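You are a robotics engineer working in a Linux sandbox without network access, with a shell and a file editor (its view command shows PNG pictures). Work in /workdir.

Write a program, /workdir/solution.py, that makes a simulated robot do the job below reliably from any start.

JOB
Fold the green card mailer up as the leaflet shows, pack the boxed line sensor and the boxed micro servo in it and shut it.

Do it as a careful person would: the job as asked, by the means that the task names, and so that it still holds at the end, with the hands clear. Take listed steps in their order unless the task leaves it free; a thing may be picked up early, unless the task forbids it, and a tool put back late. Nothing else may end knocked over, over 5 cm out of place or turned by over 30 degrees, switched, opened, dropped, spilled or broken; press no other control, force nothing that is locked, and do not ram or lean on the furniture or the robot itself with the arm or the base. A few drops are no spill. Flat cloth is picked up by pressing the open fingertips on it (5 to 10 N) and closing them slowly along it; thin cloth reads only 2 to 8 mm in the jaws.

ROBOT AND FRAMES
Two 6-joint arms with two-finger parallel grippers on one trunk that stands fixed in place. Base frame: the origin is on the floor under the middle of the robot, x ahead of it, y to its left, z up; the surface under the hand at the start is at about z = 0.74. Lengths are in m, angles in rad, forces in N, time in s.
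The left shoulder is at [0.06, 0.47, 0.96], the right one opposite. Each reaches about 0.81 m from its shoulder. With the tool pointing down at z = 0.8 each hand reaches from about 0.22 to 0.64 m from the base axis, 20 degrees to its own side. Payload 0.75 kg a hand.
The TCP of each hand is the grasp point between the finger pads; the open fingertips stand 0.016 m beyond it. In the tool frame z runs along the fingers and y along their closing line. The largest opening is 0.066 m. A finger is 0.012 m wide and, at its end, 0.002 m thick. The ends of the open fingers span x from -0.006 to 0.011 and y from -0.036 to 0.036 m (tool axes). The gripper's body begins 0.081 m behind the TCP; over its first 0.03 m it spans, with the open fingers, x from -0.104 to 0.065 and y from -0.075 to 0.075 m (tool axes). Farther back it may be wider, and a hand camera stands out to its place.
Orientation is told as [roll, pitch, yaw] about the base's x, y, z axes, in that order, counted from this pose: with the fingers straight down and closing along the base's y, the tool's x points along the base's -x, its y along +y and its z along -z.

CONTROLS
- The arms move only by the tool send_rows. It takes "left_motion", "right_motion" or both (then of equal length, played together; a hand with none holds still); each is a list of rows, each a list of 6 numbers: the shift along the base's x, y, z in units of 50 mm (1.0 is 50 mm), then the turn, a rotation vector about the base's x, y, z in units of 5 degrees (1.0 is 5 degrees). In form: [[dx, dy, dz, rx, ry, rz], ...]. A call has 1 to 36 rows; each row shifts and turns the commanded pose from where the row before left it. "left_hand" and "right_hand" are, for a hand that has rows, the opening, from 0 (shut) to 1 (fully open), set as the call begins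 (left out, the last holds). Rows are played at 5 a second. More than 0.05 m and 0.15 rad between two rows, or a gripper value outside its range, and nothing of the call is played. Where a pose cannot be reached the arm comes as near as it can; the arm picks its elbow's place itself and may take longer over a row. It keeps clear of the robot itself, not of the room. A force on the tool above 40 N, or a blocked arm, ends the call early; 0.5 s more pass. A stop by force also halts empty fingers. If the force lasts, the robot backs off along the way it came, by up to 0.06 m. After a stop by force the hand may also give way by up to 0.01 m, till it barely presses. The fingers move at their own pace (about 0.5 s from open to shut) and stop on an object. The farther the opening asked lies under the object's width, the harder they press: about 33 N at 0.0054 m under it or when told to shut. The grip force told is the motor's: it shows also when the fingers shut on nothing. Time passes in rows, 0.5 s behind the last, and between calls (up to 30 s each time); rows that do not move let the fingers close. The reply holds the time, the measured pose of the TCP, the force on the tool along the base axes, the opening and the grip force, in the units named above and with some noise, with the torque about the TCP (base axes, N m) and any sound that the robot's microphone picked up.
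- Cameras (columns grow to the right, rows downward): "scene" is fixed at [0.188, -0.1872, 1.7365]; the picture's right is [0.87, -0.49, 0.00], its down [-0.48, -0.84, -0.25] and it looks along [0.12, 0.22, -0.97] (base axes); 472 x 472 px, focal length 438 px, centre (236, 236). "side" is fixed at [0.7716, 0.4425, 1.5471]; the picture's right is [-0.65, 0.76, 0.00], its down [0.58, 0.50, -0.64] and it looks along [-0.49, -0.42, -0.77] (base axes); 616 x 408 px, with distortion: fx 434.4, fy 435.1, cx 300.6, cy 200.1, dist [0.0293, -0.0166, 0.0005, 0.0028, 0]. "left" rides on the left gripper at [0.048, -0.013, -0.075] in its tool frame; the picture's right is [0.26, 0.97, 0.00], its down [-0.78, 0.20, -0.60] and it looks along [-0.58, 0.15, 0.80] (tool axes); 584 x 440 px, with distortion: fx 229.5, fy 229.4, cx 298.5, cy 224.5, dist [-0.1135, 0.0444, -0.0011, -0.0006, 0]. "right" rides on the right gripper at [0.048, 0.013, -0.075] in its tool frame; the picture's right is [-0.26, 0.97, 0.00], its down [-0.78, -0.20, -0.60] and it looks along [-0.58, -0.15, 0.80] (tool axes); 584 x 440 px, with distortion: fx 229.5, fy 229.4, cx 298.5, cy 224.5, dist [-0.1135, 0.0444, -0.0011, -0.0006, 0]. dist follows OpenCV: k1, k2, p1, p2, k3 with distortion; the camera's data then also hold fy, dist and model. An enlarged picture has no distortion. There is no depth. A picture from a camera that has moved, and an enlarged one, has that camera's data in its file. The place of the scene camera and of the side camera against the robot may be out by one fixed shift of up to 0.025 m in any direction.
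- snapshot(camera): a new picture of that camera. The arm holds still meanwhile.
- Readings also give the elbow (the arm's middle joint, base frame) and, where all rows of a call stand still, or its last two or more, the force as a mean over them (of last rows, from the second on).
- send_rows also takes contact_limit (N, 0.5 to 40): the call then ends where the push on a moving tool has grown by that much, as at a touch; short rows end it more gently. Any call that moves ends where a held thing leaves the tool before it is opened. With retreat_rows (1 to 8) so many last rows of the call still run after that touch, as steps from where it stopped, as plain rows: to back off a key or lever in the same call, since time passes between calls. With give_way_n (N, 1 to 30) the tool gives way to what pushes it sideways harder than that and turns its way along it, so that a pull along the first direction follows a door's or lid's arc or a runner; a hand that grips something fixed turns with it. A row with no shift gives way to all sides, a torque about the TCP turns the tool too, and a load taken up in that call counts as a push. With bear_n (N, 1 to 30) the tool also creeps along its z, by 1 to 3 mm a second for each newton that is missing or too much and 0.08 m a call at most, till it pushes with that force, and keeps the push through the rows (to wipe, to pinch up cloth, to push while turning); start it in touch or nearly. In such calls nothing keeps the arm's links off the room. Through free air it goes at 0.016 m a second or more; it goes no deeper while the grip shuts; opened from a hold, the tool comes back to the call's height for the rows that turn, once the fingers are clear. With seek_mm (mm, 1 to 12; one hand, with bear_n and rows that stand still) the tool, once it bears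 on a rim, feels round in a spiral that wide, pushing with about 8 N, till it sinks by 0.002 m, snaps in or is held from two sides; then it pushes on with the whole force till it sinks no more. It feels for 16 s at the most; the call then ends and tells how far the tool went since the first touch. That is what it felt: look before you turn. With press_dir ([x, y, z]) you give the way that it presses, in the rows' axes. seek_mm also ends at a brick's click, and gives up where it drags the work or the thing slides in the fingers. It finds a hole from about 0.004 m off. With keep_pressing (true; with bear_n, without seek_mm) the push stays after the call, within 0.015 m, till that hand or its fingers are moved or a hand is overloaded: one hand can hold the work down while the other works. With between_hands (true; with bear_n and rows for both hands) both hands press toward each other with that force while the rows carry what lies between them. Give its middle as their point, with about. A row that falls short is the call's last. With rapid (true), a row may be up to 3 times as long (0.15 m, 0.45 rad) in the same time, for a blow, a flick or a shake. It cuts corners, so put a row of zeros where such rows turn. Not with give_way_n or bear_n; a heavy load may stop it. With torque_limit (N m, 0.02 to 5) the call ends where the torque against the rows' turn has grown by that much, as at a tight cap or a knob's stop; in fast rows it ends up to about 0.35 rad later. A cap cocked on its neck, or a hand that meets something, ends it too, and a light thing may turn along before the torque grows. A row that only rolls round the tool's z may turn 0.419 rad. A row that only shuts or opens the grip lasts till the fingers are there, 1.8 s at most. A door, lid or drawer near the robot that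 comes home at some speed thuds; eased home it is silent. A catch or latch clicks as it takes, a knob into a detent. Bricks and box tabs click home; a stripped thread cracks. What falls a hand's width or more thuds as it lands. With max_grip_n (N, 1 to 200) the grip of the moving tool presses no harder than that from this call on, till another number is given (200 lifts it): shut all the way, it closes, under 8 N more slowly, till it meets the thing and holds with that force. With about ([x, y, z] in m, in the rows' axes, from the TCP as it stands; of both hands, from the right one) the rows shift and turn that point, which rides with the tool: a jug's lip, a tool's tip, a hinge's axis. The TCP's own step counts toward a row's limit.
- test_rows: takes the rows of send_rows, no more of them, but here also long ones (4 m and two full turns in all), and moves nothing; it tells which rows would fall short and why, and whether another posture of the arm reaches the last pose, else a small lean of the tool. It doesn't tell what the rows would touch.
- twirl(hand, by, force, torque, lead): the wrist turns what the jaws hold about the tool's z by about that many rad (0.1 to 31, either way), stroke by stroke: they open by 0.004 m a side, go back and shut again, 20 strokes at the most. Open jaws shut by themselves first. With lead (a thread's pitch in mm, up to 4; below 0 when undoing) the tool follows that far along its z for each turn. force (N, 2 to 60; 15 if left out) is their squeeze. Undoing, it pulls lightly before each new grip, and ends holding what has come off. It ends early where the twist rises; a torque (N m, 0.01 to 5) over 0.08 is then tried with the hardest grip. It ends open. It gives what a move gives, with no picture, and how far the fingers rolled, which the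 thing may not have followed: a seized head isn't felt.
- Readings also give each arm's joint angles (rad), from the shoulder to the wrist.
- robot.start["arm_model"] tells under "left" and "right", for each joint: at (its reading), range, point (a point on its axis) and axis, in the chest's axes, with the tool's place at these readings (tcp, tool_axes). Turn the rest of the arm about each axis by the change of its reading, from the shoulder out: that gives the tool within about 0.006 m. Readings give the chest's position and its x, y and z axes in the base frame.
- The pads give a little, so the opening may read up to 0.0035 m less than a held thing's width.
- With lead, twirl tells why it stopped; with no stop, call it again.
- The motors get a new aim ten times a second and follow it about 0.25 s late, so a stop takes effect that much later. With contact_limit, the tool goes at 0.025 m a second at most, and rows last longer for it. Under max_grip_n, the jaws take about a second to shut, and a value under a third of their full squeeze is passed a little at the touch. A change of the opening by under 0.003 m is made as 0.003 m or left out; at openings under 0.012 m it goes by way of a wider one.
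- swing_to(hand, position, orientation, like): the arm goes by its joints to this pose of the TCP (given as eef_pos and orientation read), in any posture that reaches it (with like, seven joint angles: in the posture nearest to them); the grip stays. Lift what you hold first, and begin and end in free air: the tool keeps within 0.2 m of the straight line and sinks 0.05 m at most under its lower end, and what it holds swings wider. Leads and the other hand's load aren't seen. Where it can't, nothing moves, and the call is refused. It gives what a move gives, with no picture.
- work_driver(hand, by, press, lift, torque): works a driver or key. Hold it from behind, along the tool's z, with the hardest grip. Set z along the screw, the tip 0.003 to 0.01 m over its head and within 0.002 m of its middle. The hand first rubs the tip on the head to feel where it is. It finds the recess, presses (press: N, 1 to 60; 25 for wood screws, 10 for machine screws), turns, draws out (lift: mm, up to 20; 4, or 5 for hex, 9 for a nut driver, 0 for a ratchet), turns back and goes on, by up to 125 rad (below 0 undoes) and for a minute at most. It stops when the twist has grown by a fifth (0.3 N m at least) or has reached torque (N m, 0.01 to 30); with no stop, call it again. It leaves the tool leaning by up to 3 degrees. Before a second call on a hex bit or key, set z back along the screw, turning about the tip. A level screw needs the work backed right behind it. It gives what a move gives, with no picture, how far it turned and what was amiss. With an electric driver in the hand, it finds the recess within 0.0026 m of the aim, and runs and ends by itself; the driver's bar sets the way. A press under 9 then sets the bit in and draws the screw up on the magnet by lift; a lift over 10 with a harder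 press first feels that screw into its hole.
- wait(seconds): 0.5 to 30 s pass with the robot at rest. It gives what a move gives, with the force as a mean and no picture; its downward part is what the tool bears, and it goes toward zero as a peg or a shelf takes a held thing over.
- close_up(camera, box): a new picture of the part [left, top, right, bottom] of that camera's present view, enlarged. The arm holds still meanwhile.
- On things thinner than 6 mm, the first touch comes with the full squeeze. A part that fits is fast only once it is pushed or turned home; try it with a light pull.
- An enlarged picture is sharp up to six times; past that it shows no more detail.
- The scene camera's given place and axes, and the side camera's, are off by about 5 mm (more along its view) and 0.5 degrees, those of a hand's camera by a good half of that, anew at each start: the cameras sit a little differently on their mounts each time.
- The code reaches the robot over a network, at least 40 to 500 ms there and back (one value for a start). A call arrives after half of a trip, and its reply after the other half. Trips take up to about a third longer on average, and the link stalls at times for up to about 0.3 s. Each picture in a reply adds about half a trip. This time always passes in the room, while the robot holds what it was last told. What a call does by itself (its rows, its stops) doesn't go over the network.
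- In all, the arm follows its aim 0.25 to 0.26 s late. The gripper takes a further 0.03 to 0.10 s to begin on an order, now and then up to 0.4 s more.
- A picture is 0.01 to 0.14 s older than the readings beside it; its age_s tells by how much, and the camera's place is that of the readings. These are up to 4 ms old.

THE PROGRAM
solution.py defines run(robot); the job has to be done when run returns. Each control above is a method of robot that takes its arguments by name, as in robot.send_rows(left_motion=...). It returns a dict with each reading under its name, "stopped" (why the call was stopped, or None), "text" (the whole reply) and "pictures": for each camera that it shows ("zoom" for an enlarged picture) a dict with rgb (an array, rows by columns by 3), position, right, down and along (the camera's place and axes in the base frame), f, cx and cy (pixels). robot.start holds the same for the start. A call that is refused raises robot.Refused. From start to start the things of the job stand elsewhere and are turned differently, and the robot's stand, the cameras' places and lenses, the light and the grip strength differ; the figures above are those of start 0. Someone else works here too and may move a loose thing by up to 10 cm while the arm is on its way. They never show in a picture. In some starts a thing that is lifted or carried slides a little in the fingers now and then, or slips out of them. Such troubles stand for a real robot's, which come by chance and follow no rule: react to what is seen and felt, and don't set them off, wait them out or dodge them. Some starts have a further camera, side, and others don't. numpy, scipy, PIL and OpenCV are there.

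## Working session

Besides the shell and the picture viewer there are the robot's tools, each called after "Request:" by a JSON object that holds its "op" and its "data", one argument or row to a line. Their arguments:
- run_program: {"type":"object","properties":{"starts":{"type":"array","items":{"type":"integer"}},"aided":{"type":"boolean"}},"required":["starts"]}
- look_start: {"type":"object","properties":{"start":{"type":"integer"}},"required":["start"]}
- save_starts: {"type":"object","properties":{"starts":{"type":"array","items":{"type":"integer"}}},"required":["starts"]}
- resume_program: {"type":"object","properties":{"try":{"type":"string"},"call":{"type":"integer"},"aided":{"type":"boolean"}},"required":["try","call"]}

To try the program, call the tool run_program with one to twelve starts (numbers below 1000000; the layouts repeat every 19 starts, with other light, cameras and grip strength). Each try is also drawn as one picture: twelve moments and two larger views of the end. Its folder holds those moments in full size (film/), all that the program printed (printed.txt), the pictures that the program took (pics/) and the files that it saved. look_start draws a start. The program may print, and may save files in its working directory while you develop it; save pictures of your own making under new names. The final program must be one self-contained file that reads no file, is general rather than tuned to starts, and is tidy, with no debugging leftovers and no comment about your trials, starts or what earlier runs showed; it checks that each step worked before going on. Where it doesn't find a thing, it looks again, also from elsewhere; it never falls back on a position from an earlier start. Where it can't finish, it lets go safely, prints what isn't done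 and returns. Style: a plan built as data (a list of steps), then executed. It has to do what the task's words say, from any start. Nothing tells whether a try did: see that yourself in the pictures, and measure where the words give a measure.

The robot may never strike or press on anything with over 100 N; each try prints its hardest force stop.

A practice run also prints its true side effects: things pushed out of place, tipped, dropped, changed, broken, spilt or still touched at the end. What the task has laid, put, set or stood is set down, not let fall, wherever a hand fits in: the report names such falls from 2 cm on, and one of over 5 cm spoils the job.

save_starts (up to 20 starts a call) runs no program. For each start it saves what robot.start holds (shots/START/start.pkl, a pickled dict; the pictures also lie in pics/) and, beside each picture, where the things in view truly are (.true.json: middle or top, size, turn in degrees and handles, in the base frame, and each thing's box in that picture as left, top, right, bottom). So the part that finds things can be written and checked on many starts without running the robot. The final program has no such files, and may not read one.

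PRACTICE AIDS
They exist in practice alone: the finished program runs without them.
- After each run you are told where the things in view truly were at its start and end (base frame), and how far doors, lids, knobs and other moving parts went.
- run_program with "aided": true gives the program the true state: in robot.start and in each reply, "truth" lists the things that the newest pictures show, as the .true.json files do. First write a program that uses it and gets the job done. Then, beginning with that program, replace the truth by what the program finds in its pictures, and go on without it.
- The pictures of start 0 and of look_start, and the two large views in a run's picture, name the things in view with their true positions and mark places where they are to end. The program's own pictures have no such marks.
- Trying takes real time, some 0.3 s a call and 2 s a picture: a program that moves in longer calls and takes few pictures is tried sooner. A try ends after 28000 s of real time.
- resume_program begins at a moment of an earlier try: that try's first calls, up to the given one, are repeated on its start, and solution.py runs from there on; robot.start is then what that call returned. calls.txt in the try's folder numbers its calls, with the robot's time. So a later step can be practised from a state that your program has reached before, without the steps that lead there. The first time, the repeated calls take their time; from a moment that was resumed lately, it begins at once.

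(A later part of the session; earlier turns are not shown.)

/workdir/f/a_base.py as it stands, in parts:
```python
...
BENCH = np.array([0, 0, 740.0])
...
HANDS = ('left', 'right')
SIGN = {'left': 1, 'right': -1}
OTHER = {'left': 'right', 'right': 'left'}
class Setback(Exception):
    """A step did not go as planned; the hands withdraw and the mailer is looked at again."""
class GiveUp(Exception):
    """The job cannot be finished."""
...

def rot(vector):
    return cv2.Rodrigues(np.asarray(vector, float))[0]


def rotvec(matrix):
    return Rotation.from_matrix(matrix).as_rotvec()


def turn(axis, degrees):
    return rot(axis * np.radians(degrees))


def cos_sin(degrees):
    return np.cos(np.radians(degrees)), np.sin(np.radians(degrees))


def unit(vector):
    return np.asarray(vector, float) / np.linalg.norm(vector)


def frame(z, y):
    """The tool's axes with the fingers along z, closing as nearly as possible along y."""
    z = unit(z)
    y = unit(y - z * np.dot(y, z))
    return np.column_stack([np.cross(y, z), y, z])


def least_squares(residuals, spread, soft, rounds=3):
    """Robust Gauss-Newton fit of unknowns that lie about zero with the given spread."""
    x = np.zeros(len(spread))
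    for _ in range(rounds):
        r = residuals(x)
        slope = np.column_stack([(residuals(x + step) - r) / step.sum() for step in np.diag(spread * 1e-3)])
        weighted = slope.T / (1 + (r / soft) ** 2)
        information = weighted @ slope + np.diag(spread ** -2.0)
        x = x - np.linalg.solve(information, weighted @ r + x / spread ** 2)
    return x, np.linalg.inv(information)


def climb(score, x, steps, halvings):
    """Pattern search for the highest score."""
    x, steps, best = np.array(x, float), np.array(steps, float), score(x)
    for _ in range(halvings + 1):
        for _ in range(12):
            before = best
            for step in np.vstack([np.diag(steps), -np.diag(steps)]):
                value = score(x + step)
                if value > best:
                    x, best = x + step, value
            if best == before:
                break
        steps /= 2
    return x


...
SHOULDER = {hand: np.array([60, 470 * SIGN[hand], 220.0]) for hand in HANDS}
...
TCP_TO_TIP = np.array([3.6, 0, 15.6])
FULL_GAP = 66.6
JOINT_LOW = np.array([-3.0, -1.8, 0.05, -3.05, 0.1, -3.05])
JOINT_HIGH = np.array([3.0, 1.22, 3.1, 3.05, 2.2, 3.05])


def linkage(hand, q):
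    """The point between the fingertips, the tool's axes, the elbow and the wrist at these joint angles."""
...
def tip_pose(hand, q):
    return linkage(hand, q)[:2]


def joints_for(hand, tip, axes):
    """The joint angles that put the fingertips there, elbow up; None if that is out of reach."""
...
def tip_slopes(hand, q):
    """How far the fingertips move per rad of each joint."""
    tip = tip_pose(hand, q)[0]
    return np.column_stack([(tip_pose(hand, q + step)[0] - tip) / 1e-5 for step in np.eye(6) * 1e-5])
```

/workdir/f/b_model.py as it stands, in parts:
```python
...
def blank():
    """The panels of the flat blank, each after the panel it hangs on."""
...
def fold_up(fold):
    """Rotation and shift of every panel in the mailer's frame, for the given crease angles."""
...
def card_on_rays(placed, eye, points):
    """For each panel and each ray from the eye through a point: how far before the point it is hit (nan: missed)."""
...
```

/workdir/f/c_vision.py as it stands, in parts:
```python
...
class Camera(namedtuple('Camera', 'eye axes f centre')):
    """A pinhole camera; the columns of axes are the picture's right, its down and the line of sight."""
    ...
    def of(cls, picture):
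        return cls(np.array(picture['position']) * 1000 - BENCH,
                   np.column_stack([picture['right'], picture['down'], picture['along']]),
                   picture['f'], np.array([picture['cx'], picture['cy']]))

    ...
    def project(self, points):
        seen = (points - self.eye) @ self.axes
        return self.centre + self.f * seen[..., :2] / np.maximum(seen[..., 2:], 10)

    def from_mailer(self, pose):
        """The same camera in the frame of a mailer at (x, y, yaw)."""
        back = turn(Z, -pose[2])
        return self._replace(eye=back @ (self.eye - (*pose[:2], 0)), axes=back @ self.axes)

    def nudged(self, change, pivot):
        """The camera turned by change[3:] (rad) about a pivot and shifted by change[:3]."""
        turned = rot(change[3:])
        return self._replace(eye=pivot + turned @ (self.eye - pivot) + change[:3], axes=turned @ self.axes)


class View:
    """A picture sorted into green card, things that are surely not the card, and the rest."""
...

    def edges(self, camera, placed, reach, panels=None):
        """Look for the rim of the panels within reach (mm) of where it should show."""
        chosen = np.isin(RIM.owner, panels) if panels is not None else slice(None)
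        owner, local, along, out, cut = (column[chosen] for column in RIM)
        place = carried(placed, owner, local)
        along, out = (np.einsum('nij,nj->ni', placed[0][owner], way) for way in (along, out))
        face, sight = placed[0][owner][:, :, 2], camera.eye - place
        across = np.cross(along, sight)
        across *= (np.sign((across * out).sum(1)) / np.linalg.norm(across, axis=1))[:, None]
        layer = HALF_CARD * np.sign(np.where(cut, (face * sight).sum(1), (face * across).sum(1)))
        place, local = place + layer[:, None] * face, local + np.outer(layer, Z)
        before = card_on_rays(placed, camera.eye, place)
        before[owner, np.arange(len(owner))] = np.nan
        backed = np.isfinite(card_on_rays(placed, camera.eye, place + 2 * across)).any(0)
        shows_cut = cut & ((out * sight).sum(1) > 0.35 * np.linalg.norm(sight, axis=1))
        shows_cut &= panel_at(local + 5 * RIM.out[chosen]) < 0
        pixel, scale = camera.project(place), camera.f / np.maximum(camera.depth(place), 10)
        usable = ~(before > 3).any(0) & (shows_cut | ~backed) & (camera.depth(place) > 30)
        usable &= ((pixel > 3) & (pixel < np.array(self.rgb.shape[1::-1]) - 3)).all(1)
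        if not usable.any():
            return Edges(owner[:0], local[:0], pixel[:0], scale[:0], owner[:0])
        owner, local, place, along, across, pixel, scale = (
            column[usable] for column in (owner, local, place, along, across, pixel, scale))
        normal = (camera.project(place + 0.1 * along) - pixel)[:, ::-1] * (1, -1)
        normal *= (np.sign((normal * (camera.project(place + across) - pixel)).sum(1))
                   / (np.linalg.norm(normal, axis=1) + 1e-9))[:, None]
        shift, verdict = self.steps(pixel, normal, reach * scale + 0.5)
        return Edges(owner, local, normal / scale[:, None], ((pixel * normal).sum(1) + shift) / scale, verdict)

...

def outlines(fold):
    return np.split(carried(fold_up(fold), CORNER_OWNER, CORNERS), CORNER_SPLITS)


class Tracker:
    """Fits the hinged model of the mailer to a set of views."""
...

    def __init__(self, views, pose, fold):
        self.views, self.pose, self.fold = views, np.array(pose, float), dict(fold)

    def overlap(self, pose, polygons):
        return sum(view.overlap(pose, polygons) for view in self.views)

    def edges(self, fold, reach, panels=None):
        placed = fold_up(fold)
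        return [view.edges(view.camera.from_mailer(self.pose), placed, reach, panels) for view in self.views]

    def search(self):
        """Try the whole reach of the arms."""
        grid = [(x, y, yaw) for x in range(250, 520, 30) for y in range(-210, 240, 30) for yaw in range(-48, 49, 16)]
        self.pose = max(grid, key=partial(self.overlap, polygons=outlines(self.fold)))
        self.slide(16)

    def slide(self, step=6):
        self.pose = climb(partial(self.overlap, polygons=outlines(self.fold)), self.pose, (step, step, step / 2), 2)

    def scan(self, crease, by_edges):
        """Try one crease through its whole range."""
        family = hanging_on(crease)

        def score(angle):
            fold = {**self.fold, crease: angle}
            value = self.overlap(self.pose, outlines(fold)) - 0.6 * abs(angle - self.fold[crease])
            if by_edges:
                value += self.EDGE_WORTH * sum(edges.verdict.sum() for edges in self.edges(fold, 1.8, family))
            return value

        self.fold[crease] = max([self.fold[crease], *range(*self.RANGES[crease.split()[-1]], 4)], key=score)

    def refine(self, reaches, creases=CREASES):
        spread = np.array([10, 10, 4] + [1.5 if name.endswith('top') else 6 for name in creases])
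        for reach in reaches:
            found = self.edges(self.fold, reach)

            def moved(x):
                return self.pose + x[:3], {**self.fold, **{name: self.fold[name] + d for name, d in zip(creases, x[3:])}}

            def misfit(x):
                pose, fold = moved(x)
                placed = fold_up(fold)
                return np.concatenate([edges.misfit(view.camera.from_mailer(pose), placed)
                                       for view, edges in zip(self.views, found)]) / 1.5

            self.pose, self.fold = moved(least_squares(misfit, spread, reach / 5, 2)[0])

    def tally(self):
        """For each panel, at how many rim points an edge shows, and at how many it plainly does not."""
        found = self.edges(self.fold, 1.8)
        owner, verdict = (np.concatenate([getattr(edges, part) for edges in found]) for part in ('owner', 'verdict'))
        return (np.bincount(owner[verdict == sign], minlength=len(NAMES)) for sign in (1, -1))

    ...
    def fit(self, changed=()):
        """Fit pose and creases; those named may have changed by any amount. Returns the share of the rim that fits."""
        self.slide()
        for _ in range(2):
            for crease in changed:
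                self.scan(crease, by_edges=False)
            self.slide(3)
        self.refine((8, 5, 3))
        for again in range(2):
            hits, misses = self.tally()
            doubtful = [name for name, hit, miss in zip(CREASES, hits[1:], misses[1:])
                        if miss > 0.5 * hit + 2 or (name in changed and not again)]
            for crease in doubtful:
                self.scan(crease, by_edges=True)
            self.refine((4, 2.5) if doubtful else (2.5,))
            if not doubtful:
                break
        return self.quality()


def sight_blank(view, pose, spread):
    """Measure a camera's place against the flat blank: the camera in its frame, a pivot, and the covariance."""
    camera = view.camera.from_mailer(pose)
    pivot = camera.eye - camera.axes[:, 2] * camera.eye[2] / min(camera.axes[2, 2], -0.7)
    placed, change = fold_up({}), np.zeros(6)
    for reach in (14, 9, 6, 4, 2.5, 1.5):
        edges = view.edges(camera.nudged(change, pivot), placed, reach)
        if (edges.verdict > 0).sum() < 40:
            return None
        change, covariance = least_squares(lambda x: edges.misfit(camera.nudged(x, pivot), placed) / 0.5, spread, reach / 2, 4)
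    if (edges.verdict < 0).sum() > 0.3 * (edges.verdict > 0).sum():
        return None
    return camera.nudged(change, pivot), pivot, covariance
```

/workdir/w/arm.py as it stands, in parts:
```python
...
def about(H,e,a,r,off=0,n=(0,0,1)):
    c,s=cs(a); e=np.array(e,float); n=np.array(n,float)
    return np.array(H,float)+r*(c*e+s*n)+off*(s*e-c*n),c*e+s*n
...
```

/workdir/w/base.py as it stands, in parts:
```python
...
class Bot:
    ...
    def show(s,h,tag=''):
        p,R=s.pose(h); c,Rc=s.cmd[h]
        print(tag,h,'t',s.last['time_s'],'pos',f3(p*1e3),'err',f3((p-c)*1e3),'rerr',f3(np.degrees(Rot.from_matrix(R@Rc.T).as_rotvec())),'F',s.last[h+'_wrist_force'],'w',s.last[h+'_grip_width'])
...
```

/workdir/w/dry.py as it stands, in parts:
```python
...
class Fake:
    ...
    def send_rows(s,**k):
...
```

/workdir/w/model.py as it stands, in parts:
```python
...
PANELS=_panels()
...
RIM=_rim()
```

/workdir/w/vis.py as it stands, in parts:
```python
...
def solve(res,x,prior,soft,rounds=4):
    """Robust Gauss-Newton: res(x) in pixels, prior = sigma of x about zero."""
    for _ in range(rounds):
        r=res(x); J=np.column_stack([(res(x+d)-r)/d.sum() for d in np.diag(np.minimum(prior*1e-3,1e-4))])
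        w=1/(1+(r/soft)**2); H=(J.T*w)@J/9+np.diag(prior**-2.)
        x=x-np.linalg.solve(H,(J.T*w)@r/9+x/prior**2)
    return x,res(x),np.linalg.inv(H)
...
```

```bash
cd /workdir/f; python3 - <<'E'
s=open('a_base.py').read()
a=s.index('def least_squares'); b=s.index('def climb')
s=s[:a]+'''def least_squares(residuals, spread, tolerances):
    """Robust Gauss-Newton fit of unknowns that lie about zero with the given spread; one round for each tolerance."""
    x = np.zeros(len(spread))
    for tolerance in tolerances:
        r = residuals(x)
        slope = np.column_stack([(residuals(x + step) - r) / step.sum() for step in np.diag(spread * 4e-3)])
        weighted = slope.T / (1 + (r / tolerance) ** 2)
        information = weighted @ slope + np.diag(spread ** -2.0)
        x = x - np.linalg.solve(information, weighted @ r + x / spread ** 2)
    return x, np.linalg.inv(information)


'''+s[b:]
s=s.replace('''JOINT_LOW = np.array([-3.0, -1.8, 0.05, -3.05, 0.1, -3.05])
JOINT_HIGH = np.array([3.0, 1.22, 3.1, 3.05, 2.2, 3.05])
''','')
s=s.replace('''def rot(vector):
    return cv2.Rodrigues(np.asarray(vector, float))[0]
''','''def rot(vector):
    """The matrix of a rotation vector (rad)."""
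    return cv2.Rodrigues(np.asarray(vector, float))[0]
''')
s=s.replace('''def frame(z, y):''','''def leaning(du, dv, roll):
    """The axes of a hand that stands du and dv degrees towards +u and +v of its fingertips, closing at roll from u."""
    return frame(-np.array([*np.tan(np.radians([du, dv])), 1]), (*cos_sin(roll), 0))


def frame(z, y):''')
open('a_base.py','w').write(s)
s=open('c_vision.py').read()
s=s.replace("spread, reach / 5, 2)[0])","spread, [reach / 5] * 2)[0])").replace("change, covariance = least_squares(lambda x: edges.misfit(camera.nudged(x, pivot), placed) / 0.5, spread, reach / 2, 4)",
"change, covariance = least_squares(lambda x: edges.misfit(camera.nudged(x, pivot), placed) / 0.5, spread,\n                                           (1000, 2 * reach, reach / 2, reach / 2))")
s=s.replace("""        backed = np.isfinite(card_on_rays(placed, camera.eye, place + 2 * across)).any(0)
""","""        beyond, within = (np.isfinite(card_on_rays(placed, camera.eye, place + step * across)).any(0) for step in (2, -3))
""").replace("(shows_cut | ~backed) & (camera","within & (shows_cut | ~beyond) & (camera")
s=s.replace("""    def __init__(self, views, pose, fold):
        self.views, self.pose, self.fold = views, np.array(pose, float), dict(fold)
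""","""    def __init__(self, views, pose, fold):
        self.views, self.pose, self.fold = views, np.array(pose, float), dict(fold)

    def open_to_view(self, panels):
        \"\"\"Those of the panels that are not shut in a side wall.\"\"\"
        hidden = [f'{side} {end} ear' for side in HANDS for end in ('front', 'back') if side_rolled(self.fold, side)]
        return [index for index in panels if NAMES[index] not in hidden]
""").replace("""    def edges(self, fold, reach, panels=None):
        placed = fold_up(fold)
""","""    def edges(self, fold, reach, panels=range(len(NAMES))):
        placed, panels = fold_up(fold), self.open_to_view(panels)
""")
s=s.replace("""    def edges(self, camera, placed, reach, panels=None):
        \"\"\"Look for the rim of the panels within reach (mm) of where it should show.\"\"\"
        chosen = np.isin(RIM.owner, panels) if panels is not None else slice(None)
""","""    def edges(self, camera, placed, reach, panels=range(len(NAMES))):
        \"\"\"Look for the rim of the panels within reach (mm) of where it should show.\"\"\"
        chosen = np.isin(RIM.owner, panels)
""")
s=s.replace("""    def scan(self, crease, by_edges):
        \"\"\"Try one crease through its whole range.\"\"\"
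""","""    def scan(self, crease, by_edges, inertia=0.6):
        \"\"\"Try one crease through its whole range.\"\"\"
""").replace("- 0.6 * abs(angle","- inertia * abs(angle").replace("self.scan(crease, by_edges=True)","self.scan(crease, True, 0.6 if crease in changed else 4)")
s=s.replace("""def outlines(fold):""","""def side_rolled(fold, side):
    return fold[f'{side} outer'] > 75 and fold[f'{side} top'] + fold[f'{side} inner'] > 155


def outlines(fold):""")
s+='''Part = namedtuple('Part', 'name size colour berth')
SERVO = Part('boxed micro servo', (58, 36, 17), 'blue', 37)
SENSOR = Part('boxed line sensor', (72, 44, 16), 'orange', -33)


def find_part(view, part, centre, span, cell=1.5):
    """The (x, y, yaw) of a boxed part that lies within span of the centre, or None."""
    length, width, height = part.size
    ticks = np.arange(-span - length, span + length, cell)
    x, y = np.meshgrid(centre[0] + ticks, centre[1] + ticks)
    pixels = np.float32(view.camera.project(np.dstack([x, y, np.full_like(x, height / 2 + 1)])) - 0.5)
    red, green, blue = cv2.split(cv2.remap(view.rgb, pixels, None, cv2.INTER_LINEAR) + 8)
    tint, warm = np.log(red / blue), (red > green) & (green > blue) & (red > 100)
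    bench = np.where(warm, tint, np.median(tint[warm]) if warm.any() else 0.7)
    bench = cv2.medianBlur(np.uint8((bench * 100).clip(0, 255)), 2 * int(75 / cell) + 1) / 100
    if part.colour == 'blue':
        coloured = np.float32((blue > 1.3 * red) & (blue > 1.15 * green) & (blue > 70))
    else:
        level = min(np.median(bench), 0.95)
        coloured = np.float32(((tint - bench.clip(0, level + 0.15) - 0.05) / 0.15).clip(0, 1)
                              * (red > 1.15 * green) * (red > 85))
    label = (tint < 0.5 * bench) & (np.minimum(red, blue) > 0.8 * green) & (green > 110)
    label &= cv2.blur(coloured, (int(24 / cell),) * 2) > 0.04
    evidence = np.where(np.maximum(np.maximum(red, green), blue) < 60, 0, np.maximum(coloured, 0.8 * label) - 0.35)
    density = cv2.blur(coloured, (int(width / cell),) * 2) * cv2.dilate(np.float32(label), np.ones((int(24 / cell),) * 2))
    density[np.maximum(abs(x - centre[0]), abs(y - centre[1])) > span] = 0
    if density.max() < 0.08:
        return None
    corners = np.array([(1, 1), (1, -1), (-1, -1), (-1, 1)]) * (length, width) / 2

    def score(pose):
        outline = (corners @ turn(Z, pose[2])[:2, :2].T + pose[:2] - (x[0, 0], y[0, 0])) / cell
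        mask = cv2.fillPoly(np.zeros(x.shape, np.uint8), [np.int32(outline * 16)], 1, shift=4)
        return cv2.mean(evidence, mask)[0]

    seed = density.argmax()
    pose = max((climb(score, (x.flat[seed], y.flat[seed], yaw), (8, 8, 12), 3) for yaw in (0, 45, 90, 135)), key=score)
    return pose if score(pose) > 0.1 else None


'''
open('c_vision.py','w').write(s)
E
cat > d_motion.py <<'E'
# ---------------------------------------------------------------------------------------------------- moving

Waypoint = namedtuple('Waypoint', 'tip axes push', defaults=[(0, 0, 0)])


class Arm:
    """One soft arm: turns true fingertip poses and pushes into the rows that bring them about."""
    STIFFNESS = np.array([43, 265, 227, 78, 37, 10.4]) * 1000
    TRAILING = np.array([5, 11.5, 5, 1, 0, 6]) / 1000
    DROOP = 7

    def __init__(self, hand, reply):
        self.hand = hand
        self.errors = np.zeros(12)  # of the six joint readings, then of the camera's mount (shift, turn)
        self.bias = np.zeros(6)
        self.read(reply)
        self.restart()

    def read(self, reply):
        self.joints = np.delete(reply[f'{self.hand}_joint angles'], 2)
        self.tcp = np.array(reply[f'{self.hand}_eef_pos']) * 1000 - BENCH
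        self.axes = Rotation.from_euler('xyz', reply[f'{self.hand}_orientation']).as_matrix() @ np.diag([-1, 1, -1])
        self.gap = reply[f'{self.hand}_grip_width'] * 1000

    def restart(self):
        """After a stop the robot's commanded pose is the measured one."""
        self.sent, self.aim = (self.tcp, self.axes), np.r_[self.joints, 0, 0, 0]
        self.travel = np.zeros(6)

    def pose(self):
        tip, axes = tip_pose(self.hand, self.joints + self.errors[:6])
        return tip + self.tcp + self.axes @ TCP_TO_TIP - tip_pose(self.hand, self.joints)[0], axes

    def target(self):
        """The true joint angles aimed at, and the push."""
        return self.aim + np.r_[self.errors[:6], 0, 0, 0]

    def trim(self):
        """Learn from how far the hand has come to rest off its aim."""
        (tip, axes), (aim, aim_axes) = self.pose(), tip_pose(self.hand, self.target())
        self.bias += np.r_[0.7 * (tip - aim).clip(-8, 8), 0.4 * rotvec(axes @ aim_axes.T)]

    def sag(self, q):
        tip, axes, elbow, wrist = linkage(self.hand, q)
        outward = unit((wrist - SHOULDER[self.hand]) * (1, 1, 0))
        forearm = (0.7 * (wrist - elbow) + 0.9 * (tip - axes @ (13.6, 0, 135.6) - elbow)) @ outward
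        upper = forearm + 2.6 * (elbow - SHOULDER[self.hand]) @ outward
        return np.array([0, 2.0 * upper, 1.3 * forearm, 0, 0, 0]) * 9.81e-6

    def row(self, target):
        """The next row for send_rows, allowing for joint friction, sag and the give under the push."""
        q, push = target[:6] - self.errors[:6], target[6:]
        self.travel = (self.travel + (q - self.aim[:6]) / 0.003).clip(-1, 1)
        self.aim = np.r_[q, push]
        lead = self.TRAILING * self.travel - self.sag(q) + push @ tip_slopes(self.hand, target[:6]) / self.STIFFNESS
        tip, axes = tip_pose(self.hand, q + lead)
        axes = rot(-self.bias[3:]) @ axes
        shift = tip - self.bias[:3] - self.DROOP * Z - axes @ TCP_TO_TIP - self.sent[0]
        twist = rotvec(axes @ self.sent[1].T)
        share = 1 / max(1, np.linalg.norm(shift) / 49, np.linalg.norm(twist) / 0.148)
        self.sent = (self.sent[0] + share * shift, rot(share * twist) @ self.sent[1])
        return [*(share * shift / 50), *(np.degrees(share * twist) / 5)]

    def course(self, waypoints, by_joints, pieces=8):
        """Closely spaced targets through the waypoints, in straight lines or in the joints."""
        def joints(tip, axes):
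            q = joints_for(self.hand, tip, axes)
            if q is None:
                raise Setback(f'the {self.hand} hand cannot reach that far')
            return q

        targets = [self.target()]
        for tip, axes, push in waypoints:
            first, last = targets[-1], np.r_[joints(tip, axes), push]
            start, start_axes = tip_pose(self.hand, first)
            for share in np.arange(1, pieces + 1) / pieces:
                targets.append(first + share * (last - first))
                if not by_joints:
                    targets[-1][:6] = joints(start + share * (tip - start),
                                             rot(share * rotvec(axes @ start_axes.T)) @ start_axes)
        return np.array(targets)

    def durations(self, targets, speed):
        poses = [tip_pose(self.hand, target) for target in targets]
        return [max(np.linalg.norm(b[0] - a[0]) / speed, np.linalg.norm(rotvec(b[1] @ a[1].T)) / min(0.6, speed / 83),
                    change[:6].max() / min(1.0, speed / 50), change[6:].max() / 15, 1e-6)
                for a, b, change in zip(poses, poses[1:], np.abs(np.diff(targets, axis=0)))]

    def camera(self, nominal, joints, errors):
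        """Where the hand's camera truly is, given where the robot takes it to be."""
        (told, told_axes), (tip, axes) = tip_pose(self.hand, joints), tip_pose(self.hand, joints + errors[:6])
        return nominal._replace(eye=tip + axes @ ((nominal.eye - told) @ told_axes + errors[6:9]),
                                axes=axes @ rot(errors[9:]) @ told_axes.T @ nominal.axes)


class Rig:
    """Both arms and the cameras."""
    ROW_TIME, ROWS_PER_CALL = 0.2, 36

    def __init__(self, robot):
        self.robot = robot
        self.arms = {hand: Arm(hand, robot.start) for hand in HANDS}
        self.scene = Camera.of(robot.start['pictures']['scene'])
        self.shapes = {name: picture['rgb'].shape[1::-1] for name, picture in robot.start['pictures'].items()}
        self.lenses = {name: Camera.of(picture) for name, picture in robot.start['pictures'].items()}
        self.mounts = {hand: ((self.lenses[hand].eye - arm.tcp) @ arm.axes, arm.axes.T @ self.lenses[hand].axes)
                       for hand, arm in self.arms.items()}
        self.clicks = 0

    def note(self, reply):
        for arm in self.arms.values():
            arm.read(reply)
        self.clicks += sum(line.count('click') for line in reply['text'].splitlines() if 'heard' in line)
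        return reply

    def wait(self, seconds):
        self.note(self.robot.wait(seconds=seconds))

    def move(self, paths, speed, gaps=None, rest=0, by_joints=False, trim=False, carrying=False, **options):
        """Take the hands through their waypoints together at this speed (mm/s), then stand still for some rows."""
        count = max(map(len, paths.values()))
        courses = {hand: self.arms[hand].course([Waypoint(*w) for w in path + path[-1:] * (count - len(path))], by_joints)
                   for hand, path in paths.items()}
        clock = np.r_[0, np.cumsum(np.max([self.arms[hand].durations(courses[hand], speed) for hand in paths], 0))]
        ticks = np.r_[np.linspace(0, clock[-1], int(np.ceil(clock[-1] / self.ROW_TIME)) + 1)[1:], [clock[-1]] * rest]
        targets = {hand: np.column_stack([np.interp(ticks, clock, column) for column in course.T])
                   for hand, course in courses.items()}
        options.update({f'{hand}_hand': min(1.0, gap / FULL_GAP) for hand, gap in (gaps or {}).items()})
        self.play(targets, len(ticks), carrying, options)
        if trim:
            for hand in paths:
                self.arms[hand].trim()

    def play(self, targets, count, carrying, options):
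        """Send the rows. Card that slides off a finger stops a call too; that move is taken up again."""
        done = resumed = 0
        while done < count:
            rows = {f'{hand}_motion': [self.arms[hand].row(target) for target in course[done:done + self.ROWS_PER_CALL]]
                    for hand, course in targets.items()}
            reply = self.note(self.robot.send_rows(**rows, **options))
            stopped = reply['stopped']
            if stopped and 'held thing' in stopped and not carrying and resumed < 6:
                resumed += 1
                done = min(done + int(re.search(r'row (\d+)', stopped)[1]) - 1, count - 1)
                for hand, arm in self.arms.items():
                    arm.sent = (arm.tcp, arm.axes)
                    targets.setdefault(hand, np.tile(arm.target(), (count, 1)))
            elif stopped or 'out of reach' in reply['text']:
                for hand in HANDS if stopped else targets:
                    self.arms[hand].restart()
                raise Setback(stopped or 'a pose was out of reach')
            else:
                done += self.ROWS_PER_CALL

    def shoot(self, name, points=None):
        """A picture without distortion, narrowed down to the points if there are any."""
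        size = np.array(self.shapes[name], float)
        low, high = 0 * size, size
        if points is not None:
            camera = self.scene
            if name in HANDS:
                (tip, axes), (place, mount_axes) = self.arms[name].pose(), self.mounts[name]
                camera = self.lenses[name]._replace(eye=tip + axes @ (place - TCP_TO_TIP), axes=axes @ mount_axes)
            pixels = camera.project(points).clip(0, size)
            half = size / 2 * np.clip((np.ptp(pixels, axis=0) / size).max(), 1 / 5, 1)
            middle = ((pixels.min(0) + pixels.max(0)) / 2).clip(half, size - half)
            low, high = middle - half, middle + half
        box = [int(round(side)) for side in (*low, *high)]
        return self.robot.close_up(camera=name, box=box)['pictures']['zoom']

    def look(self, name, points=None):
        picture = self.shoot(name, points)
        camera = Camera.of(picture)
        if name in HANDS:
            arm = self.arms[name]
            return View(arm.camera(camera, arm.joints, arm.errors), picture['rgb'])
        return View(camera._replace(eye=self.scene.eye, axes=self.scene.axes), picture['rgb'])


def mirrored(waypoint, hand):
    """A waypoint written for the left hand, as it is for the given one."""
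    tip, axes, push = Waypoint(*waypoint)
    mirror = np.diag([1.0, SIGN[hand], 1.0])
    return Waypoint(mirror @ tip, mirror @ axes @ mirror, mirror @ push)


def both(*waypoints):
    return {hand: [mirrored(waypoint, hand) for waypoint in waypoints] for hand in HANDS}


E
cat > e_job.py <<'E'
# ---------------------------------------------------------------------------------------------------- the job's state

FLAT = dict.fromkeys(CREASES, 0.0)
WIDE_OPEN = dict.fromkeys(HANDS, FULL_GAP)
LOOKOUT = ((335, 310, 210), leaning(0, 0, 0))
OTHER_LOOKOUT = ((290, 270, 260), leaning(8, -6, 25))
PART_LOOKOUTS = [((290, 300, 190), leaning(14, 0, 90)), ((330, 150, 240), leaning(12, -8, 110)),
                 ((390, 390, 200), leaning(16, 0, 70))]
SIGHTING_POSES = [((380, 190, 130), leaning(0, 12, 30)), ((420, 130, 90), leaning(-25, 20, 75)),
                  ((480, 130, 70), leaning(0, 14, 90)), ((450, 190, 60), leaning(-15, 48, 30)),
                  ((350, 110, 60), leaning(0, 35, 0)), ((390, 110, 60), leaning(-14, 17, 270)),
                  ((390, 210, 70), leaning(-4, 12, 280)), LOOKOUT]
ARM_SPREAD = np.array([0.03, 0.015, 0.015, 0.06, 0.04, 0.08] + [3] * 3 + [0.005] * 3)
Sight = namedtuple('Sight', 'hand joints nominal camera pivot weight')


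class Job:
    """What is known about the mailer and the parts, and the means of finding it out."""

    def __init__(self, robot):
        self.rig = Rig(robot)
        self.pose, self.fold = None, dict(FLAT)
        self.parts = {}
        self.packed = set()
        self.clicks = Counter()
        self.tries = Counter()

    def to_lookout(self, lookout=LOOKOUT):
        self.rig.move(both(lookout), 220, WIDE_OPEN, rest=1, by_joints=True)

    def to_work_frame(self, points):
        return np.asarray(points, float) @ turn(Z, self.pose[2]).T + (*self.pose[:2], 0)

    def to_mailer_frame(self, pose):
        return np.r_[(turn(Z, -self.pose[2]) @ (*(pose - self.pose)[:2], 0))[:2], pose[2] - self.pose[2]]

    def find_blank(self):
        """The flat blank in the scene camera, with the hands first in one place and then in another."""
        for lookout in (LOOKOUT, OTHER_LOOKOUT, LOOKOUT):
            self.to_lookout(lookout)
            tracker = Tracker([self.rig.look('scene')], (0, 0, 0), FLAT)
            tracker.search()
            self.pose = tracker.pose
            view = self.rig.look('scene', self.surroundings(40))
            sight = sight_blank(view, self.pose, np.array([25, 25, 20, 0.01, 0.01, 0.1]))
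            if sight:
                return sight[0]
        raise GiveUp('the flat mailer is nowhere to be seen')

    def calibrate(self):
        """Find the errors of both arms and of all cameras from pictures of the flat blank."""
        for _ in range(3):
            before = self.find_blank()
            guess, sights = self.pose, []
            for waypoint in SIGHTING_POSES:
                self.rig.move(both(waypoint), 220, rest=1, by_joints=True)
                sights += filter(None, map(self.sight_with, HANDS))
                self.adjust(sights, guess)
            view = self.rig.look('scene', self.surroundings(40))
            after = sight_blank(view, guess, np.array([25, 25, 20, 0.01, 0.01, 0.1]))
            enough = min(Counter(sight.hand for sight in sights)[hand] for hand in HANDS) >= 5
            if enough and after and np.abs(after[0].project(CORNERS) - before.project(CORNERS)).max() < 60:
                scene = after[0].from_mailer((0, 0, -self.pose[2]))
                self.rig.scene = self.rig.scene._replace(eye=scene.eye + (*self.pose[:2], 0), axes=scene.axes)
                return
        raise GiveUp('the arms could not be measured against the mailer')

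    def sight_with(self, hand):
        arm, picture = self.rig.arms[hand], self.rig.shoot(hand)
        nominal = Camera.of(picture)
        tracker = Tracker([View(arm.camera(nominal, arm.joints, arm.errors), picture['rgb'])], self.pose, FLAT)
        tracker.slide(8)
        sight = sight_blank(tracker.views[0], tracker.pose, np.array([20, 20, 20, 0.08, 0.08, 0.08]))
        if sight:
            covariance = 2 * sight[2] + np.diag([0.25] * 3 + [0.0015] * 3) ** 2
            return Sight(hand, arm.joints, nominal, *sight[:2], np.linalg.inv(np.linalg.cholesky(covariance)))

    def adjust(self, sights, guess):
        """The blank's pose and the arms' errors that best explain the sights."""
        def misfit(x):
            rows = [np.zeros(1)]
            for hand, joints, nominal, seen, pivot, weight in sights:
                errors = x[3:15] if hand == 'left' else x[15:]
                camera = self.rig.arms[hand].camera(nominal, joints, errors).from_mailer(guess + x[:3])
                twist = camera.axes @ seen.axes.T
                rows.append(weight @ np.r_[camera.eye - pivot - twist @ (seen.eye - pivot), rotvec(twist)])
            return np.concatenate(rows)

        x = least_squares(misfit, np.r_[25, 25, 3, ARM_SPREAD, ARM_SPREAD], (1e4, 1e4, 10, 4, 3))[0]
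        self.pose, self.rig.arms['left'].errors, self.rig.arms['right'].errors = guess + x[:3], x[3:15], x[15:]

    def surroundings(self, margin, *folds):
        corners = np.vstack([np.vstack(outlines(fold)) for fold in (self.fold, *folds)])
        return self.to_work_frame(np.vstack([corners + margin * way for way in (U, -U, V, -V)]))

    def survey(self, expected=None):
        """Measure the mailer with the hands clear of it; expected holds the creases that were just worked on."""
        expected = expected or {}
        guess = {**self.fold, **expected}
        for lookout, narrow in ((LOOKOUT, True), (LOOKOUT, False), (OTHER_LOOKOUT, False)):
            self.to_lookout(lookout)
            points = self.surroundings(30, guess) if narrow else None
            self.views = [self.rig.look(name, points) for name in ('scene', *HANDS)]
            fits = []
            for fold in (guess, self.fold):
                tracker = Tracker(self.views, self.pose, fold)
                if not narrow:
                    tracker.search()
                fits.append((tracker.fit(expected), tracker))
                if fits[-1][0] > 0.85:
                    break
            quality, tracker = max(fits, key=lambda fit: fit[0])
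            if quality > 0.65:
                self.pose, self.fold = tracker.pose, tracker.fold
                return
        raise GiveUp('the mailer cannot be made out in the pictures')

    def glance(self):
        """With the hands about to touch it: make sure that the mailer still lies where it did."""
        tracker = Tracker([self.rig.look('scene', self.surroundings(20))], self.pose, self.fold)
        hits, misses = (count.sum() for count in tracker.tally())
        if misses > hits + 10:
            raise Setback('the mailer has been moved')

    def locate(self, part):
        """Find a part on the bench, looking from one place after another."""
        likely = 'left' if self.parts.get(part, (0, part.berth))[1] > 0 else 'right'
        for waypoint in PART_LOOKOUTS:
            for hand in (likely, OTHER[likely]):
                self.rig.move({hand: [mirrored(waypoint, hand)], OTHER[hand]: [mirrored(LOOKOUT, OTHER[hand])]}, 220,
                              WIDE_OPEN, rest=1, by_joints=True)
                for camera in (hand, 'scene'):
                    pose = find_part(self.rig.look(camera), part, (430, 260 * SIGN[hand]), 260, cell=2.5)
                    if pose is not None:
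                        self.parts[part] = pose
                        return pose
        raise GiveUp(f'the {part.name} is nowhere to be seen')

    def withdraw(self):
        """Let go, and draw each hand back along its fingers and out to its side."""
        paths, gaps = {}, {}
        for hand, arm in self.rig.arms.items():
            tip, axes = arm.pose()
            aside = np.array([tip[0], max(SIGN[hand] * tip[1], 200) * SIGN[hand], max(tip[2], 170)])
            paths[hand] = [(tip, axes)] * 2
            if abs(tip[1]) < 280 or tip[2] < 120:
                paths[hand] = [(tip - 80 * axes[:, 2], axes), (aside, axes)]
            gaps[hand] = max(arm.gap + 12, 30) if arm.gap > 1 else 8
        self.rig.move({hand: [self.rig.arms[hand].pose()] for hand in HANDS}, 60, gaps, rest=3)
        self.rig.move(paths, 100)


class Site:
    """The mailer's frame for a manoeuvre. These are written with the left hand at work on the mailer's left side
    and the right hand holding; for the right hand the site mirrors them."""

    def __init__(self, job, hand, attempt):
        self.job, self.rig, self.hand, self.attempt = job, job.rig, hand, attempt
        self.arm = job.rig.arms[hand]

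    def bend(self, crease):
        return self.job.fold[crease if crease in PANELS else f'{self.hand} {crease}']

    def place(self, waypoint):
        tip, axes, push = mirrored(waypoint, self.hand)
        heading = turn(Z, self.job.pose[2])
        return Waypoint(self.job.to_work_frame(tip), heading @ axes, heading @ push)

    def tip(self):
        return self.job.to_mailer_frame(self.arm.pose()[0])[:2] * (1, SIGN[self.hand])

    def move(self, speed, work=(), hold=(), gap=None, hold_gap=None, **options):
        roles = ((self.hand, work, gap), (OTHER[self.hand], hold, hold_gap))
        self.rig.move({hand: [self.place(waypoint) for waypoint in path] for hand, path, _ in roles if path}, speed,
                      {hand: width for hand, _, width in roles if width is not None}, **options)

    def approach(self, work=(), hold=(), gap=None, hold_gap=None):
        """Swing in from the lookout and check on the mailer once more."""
        self.move(200, work, hold, gap, hold_gap, by_joints=True)
        self.job.glance()

    def make_up(self, waypoint):
        """If the working hand has fallen short of a waypoint, aim that much beyond it."""
        aim = self.place(waypoint)
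        short = aim.tip - self.arm.pose()[0]
        if np.linalg.norm(short) > 1.5:
            self.rig.move({self.hand: [aim._replace(tip=aim.tip + short.clip(-12, 12))]}, 30, rest=1)


E
```

```text
(no output)
```

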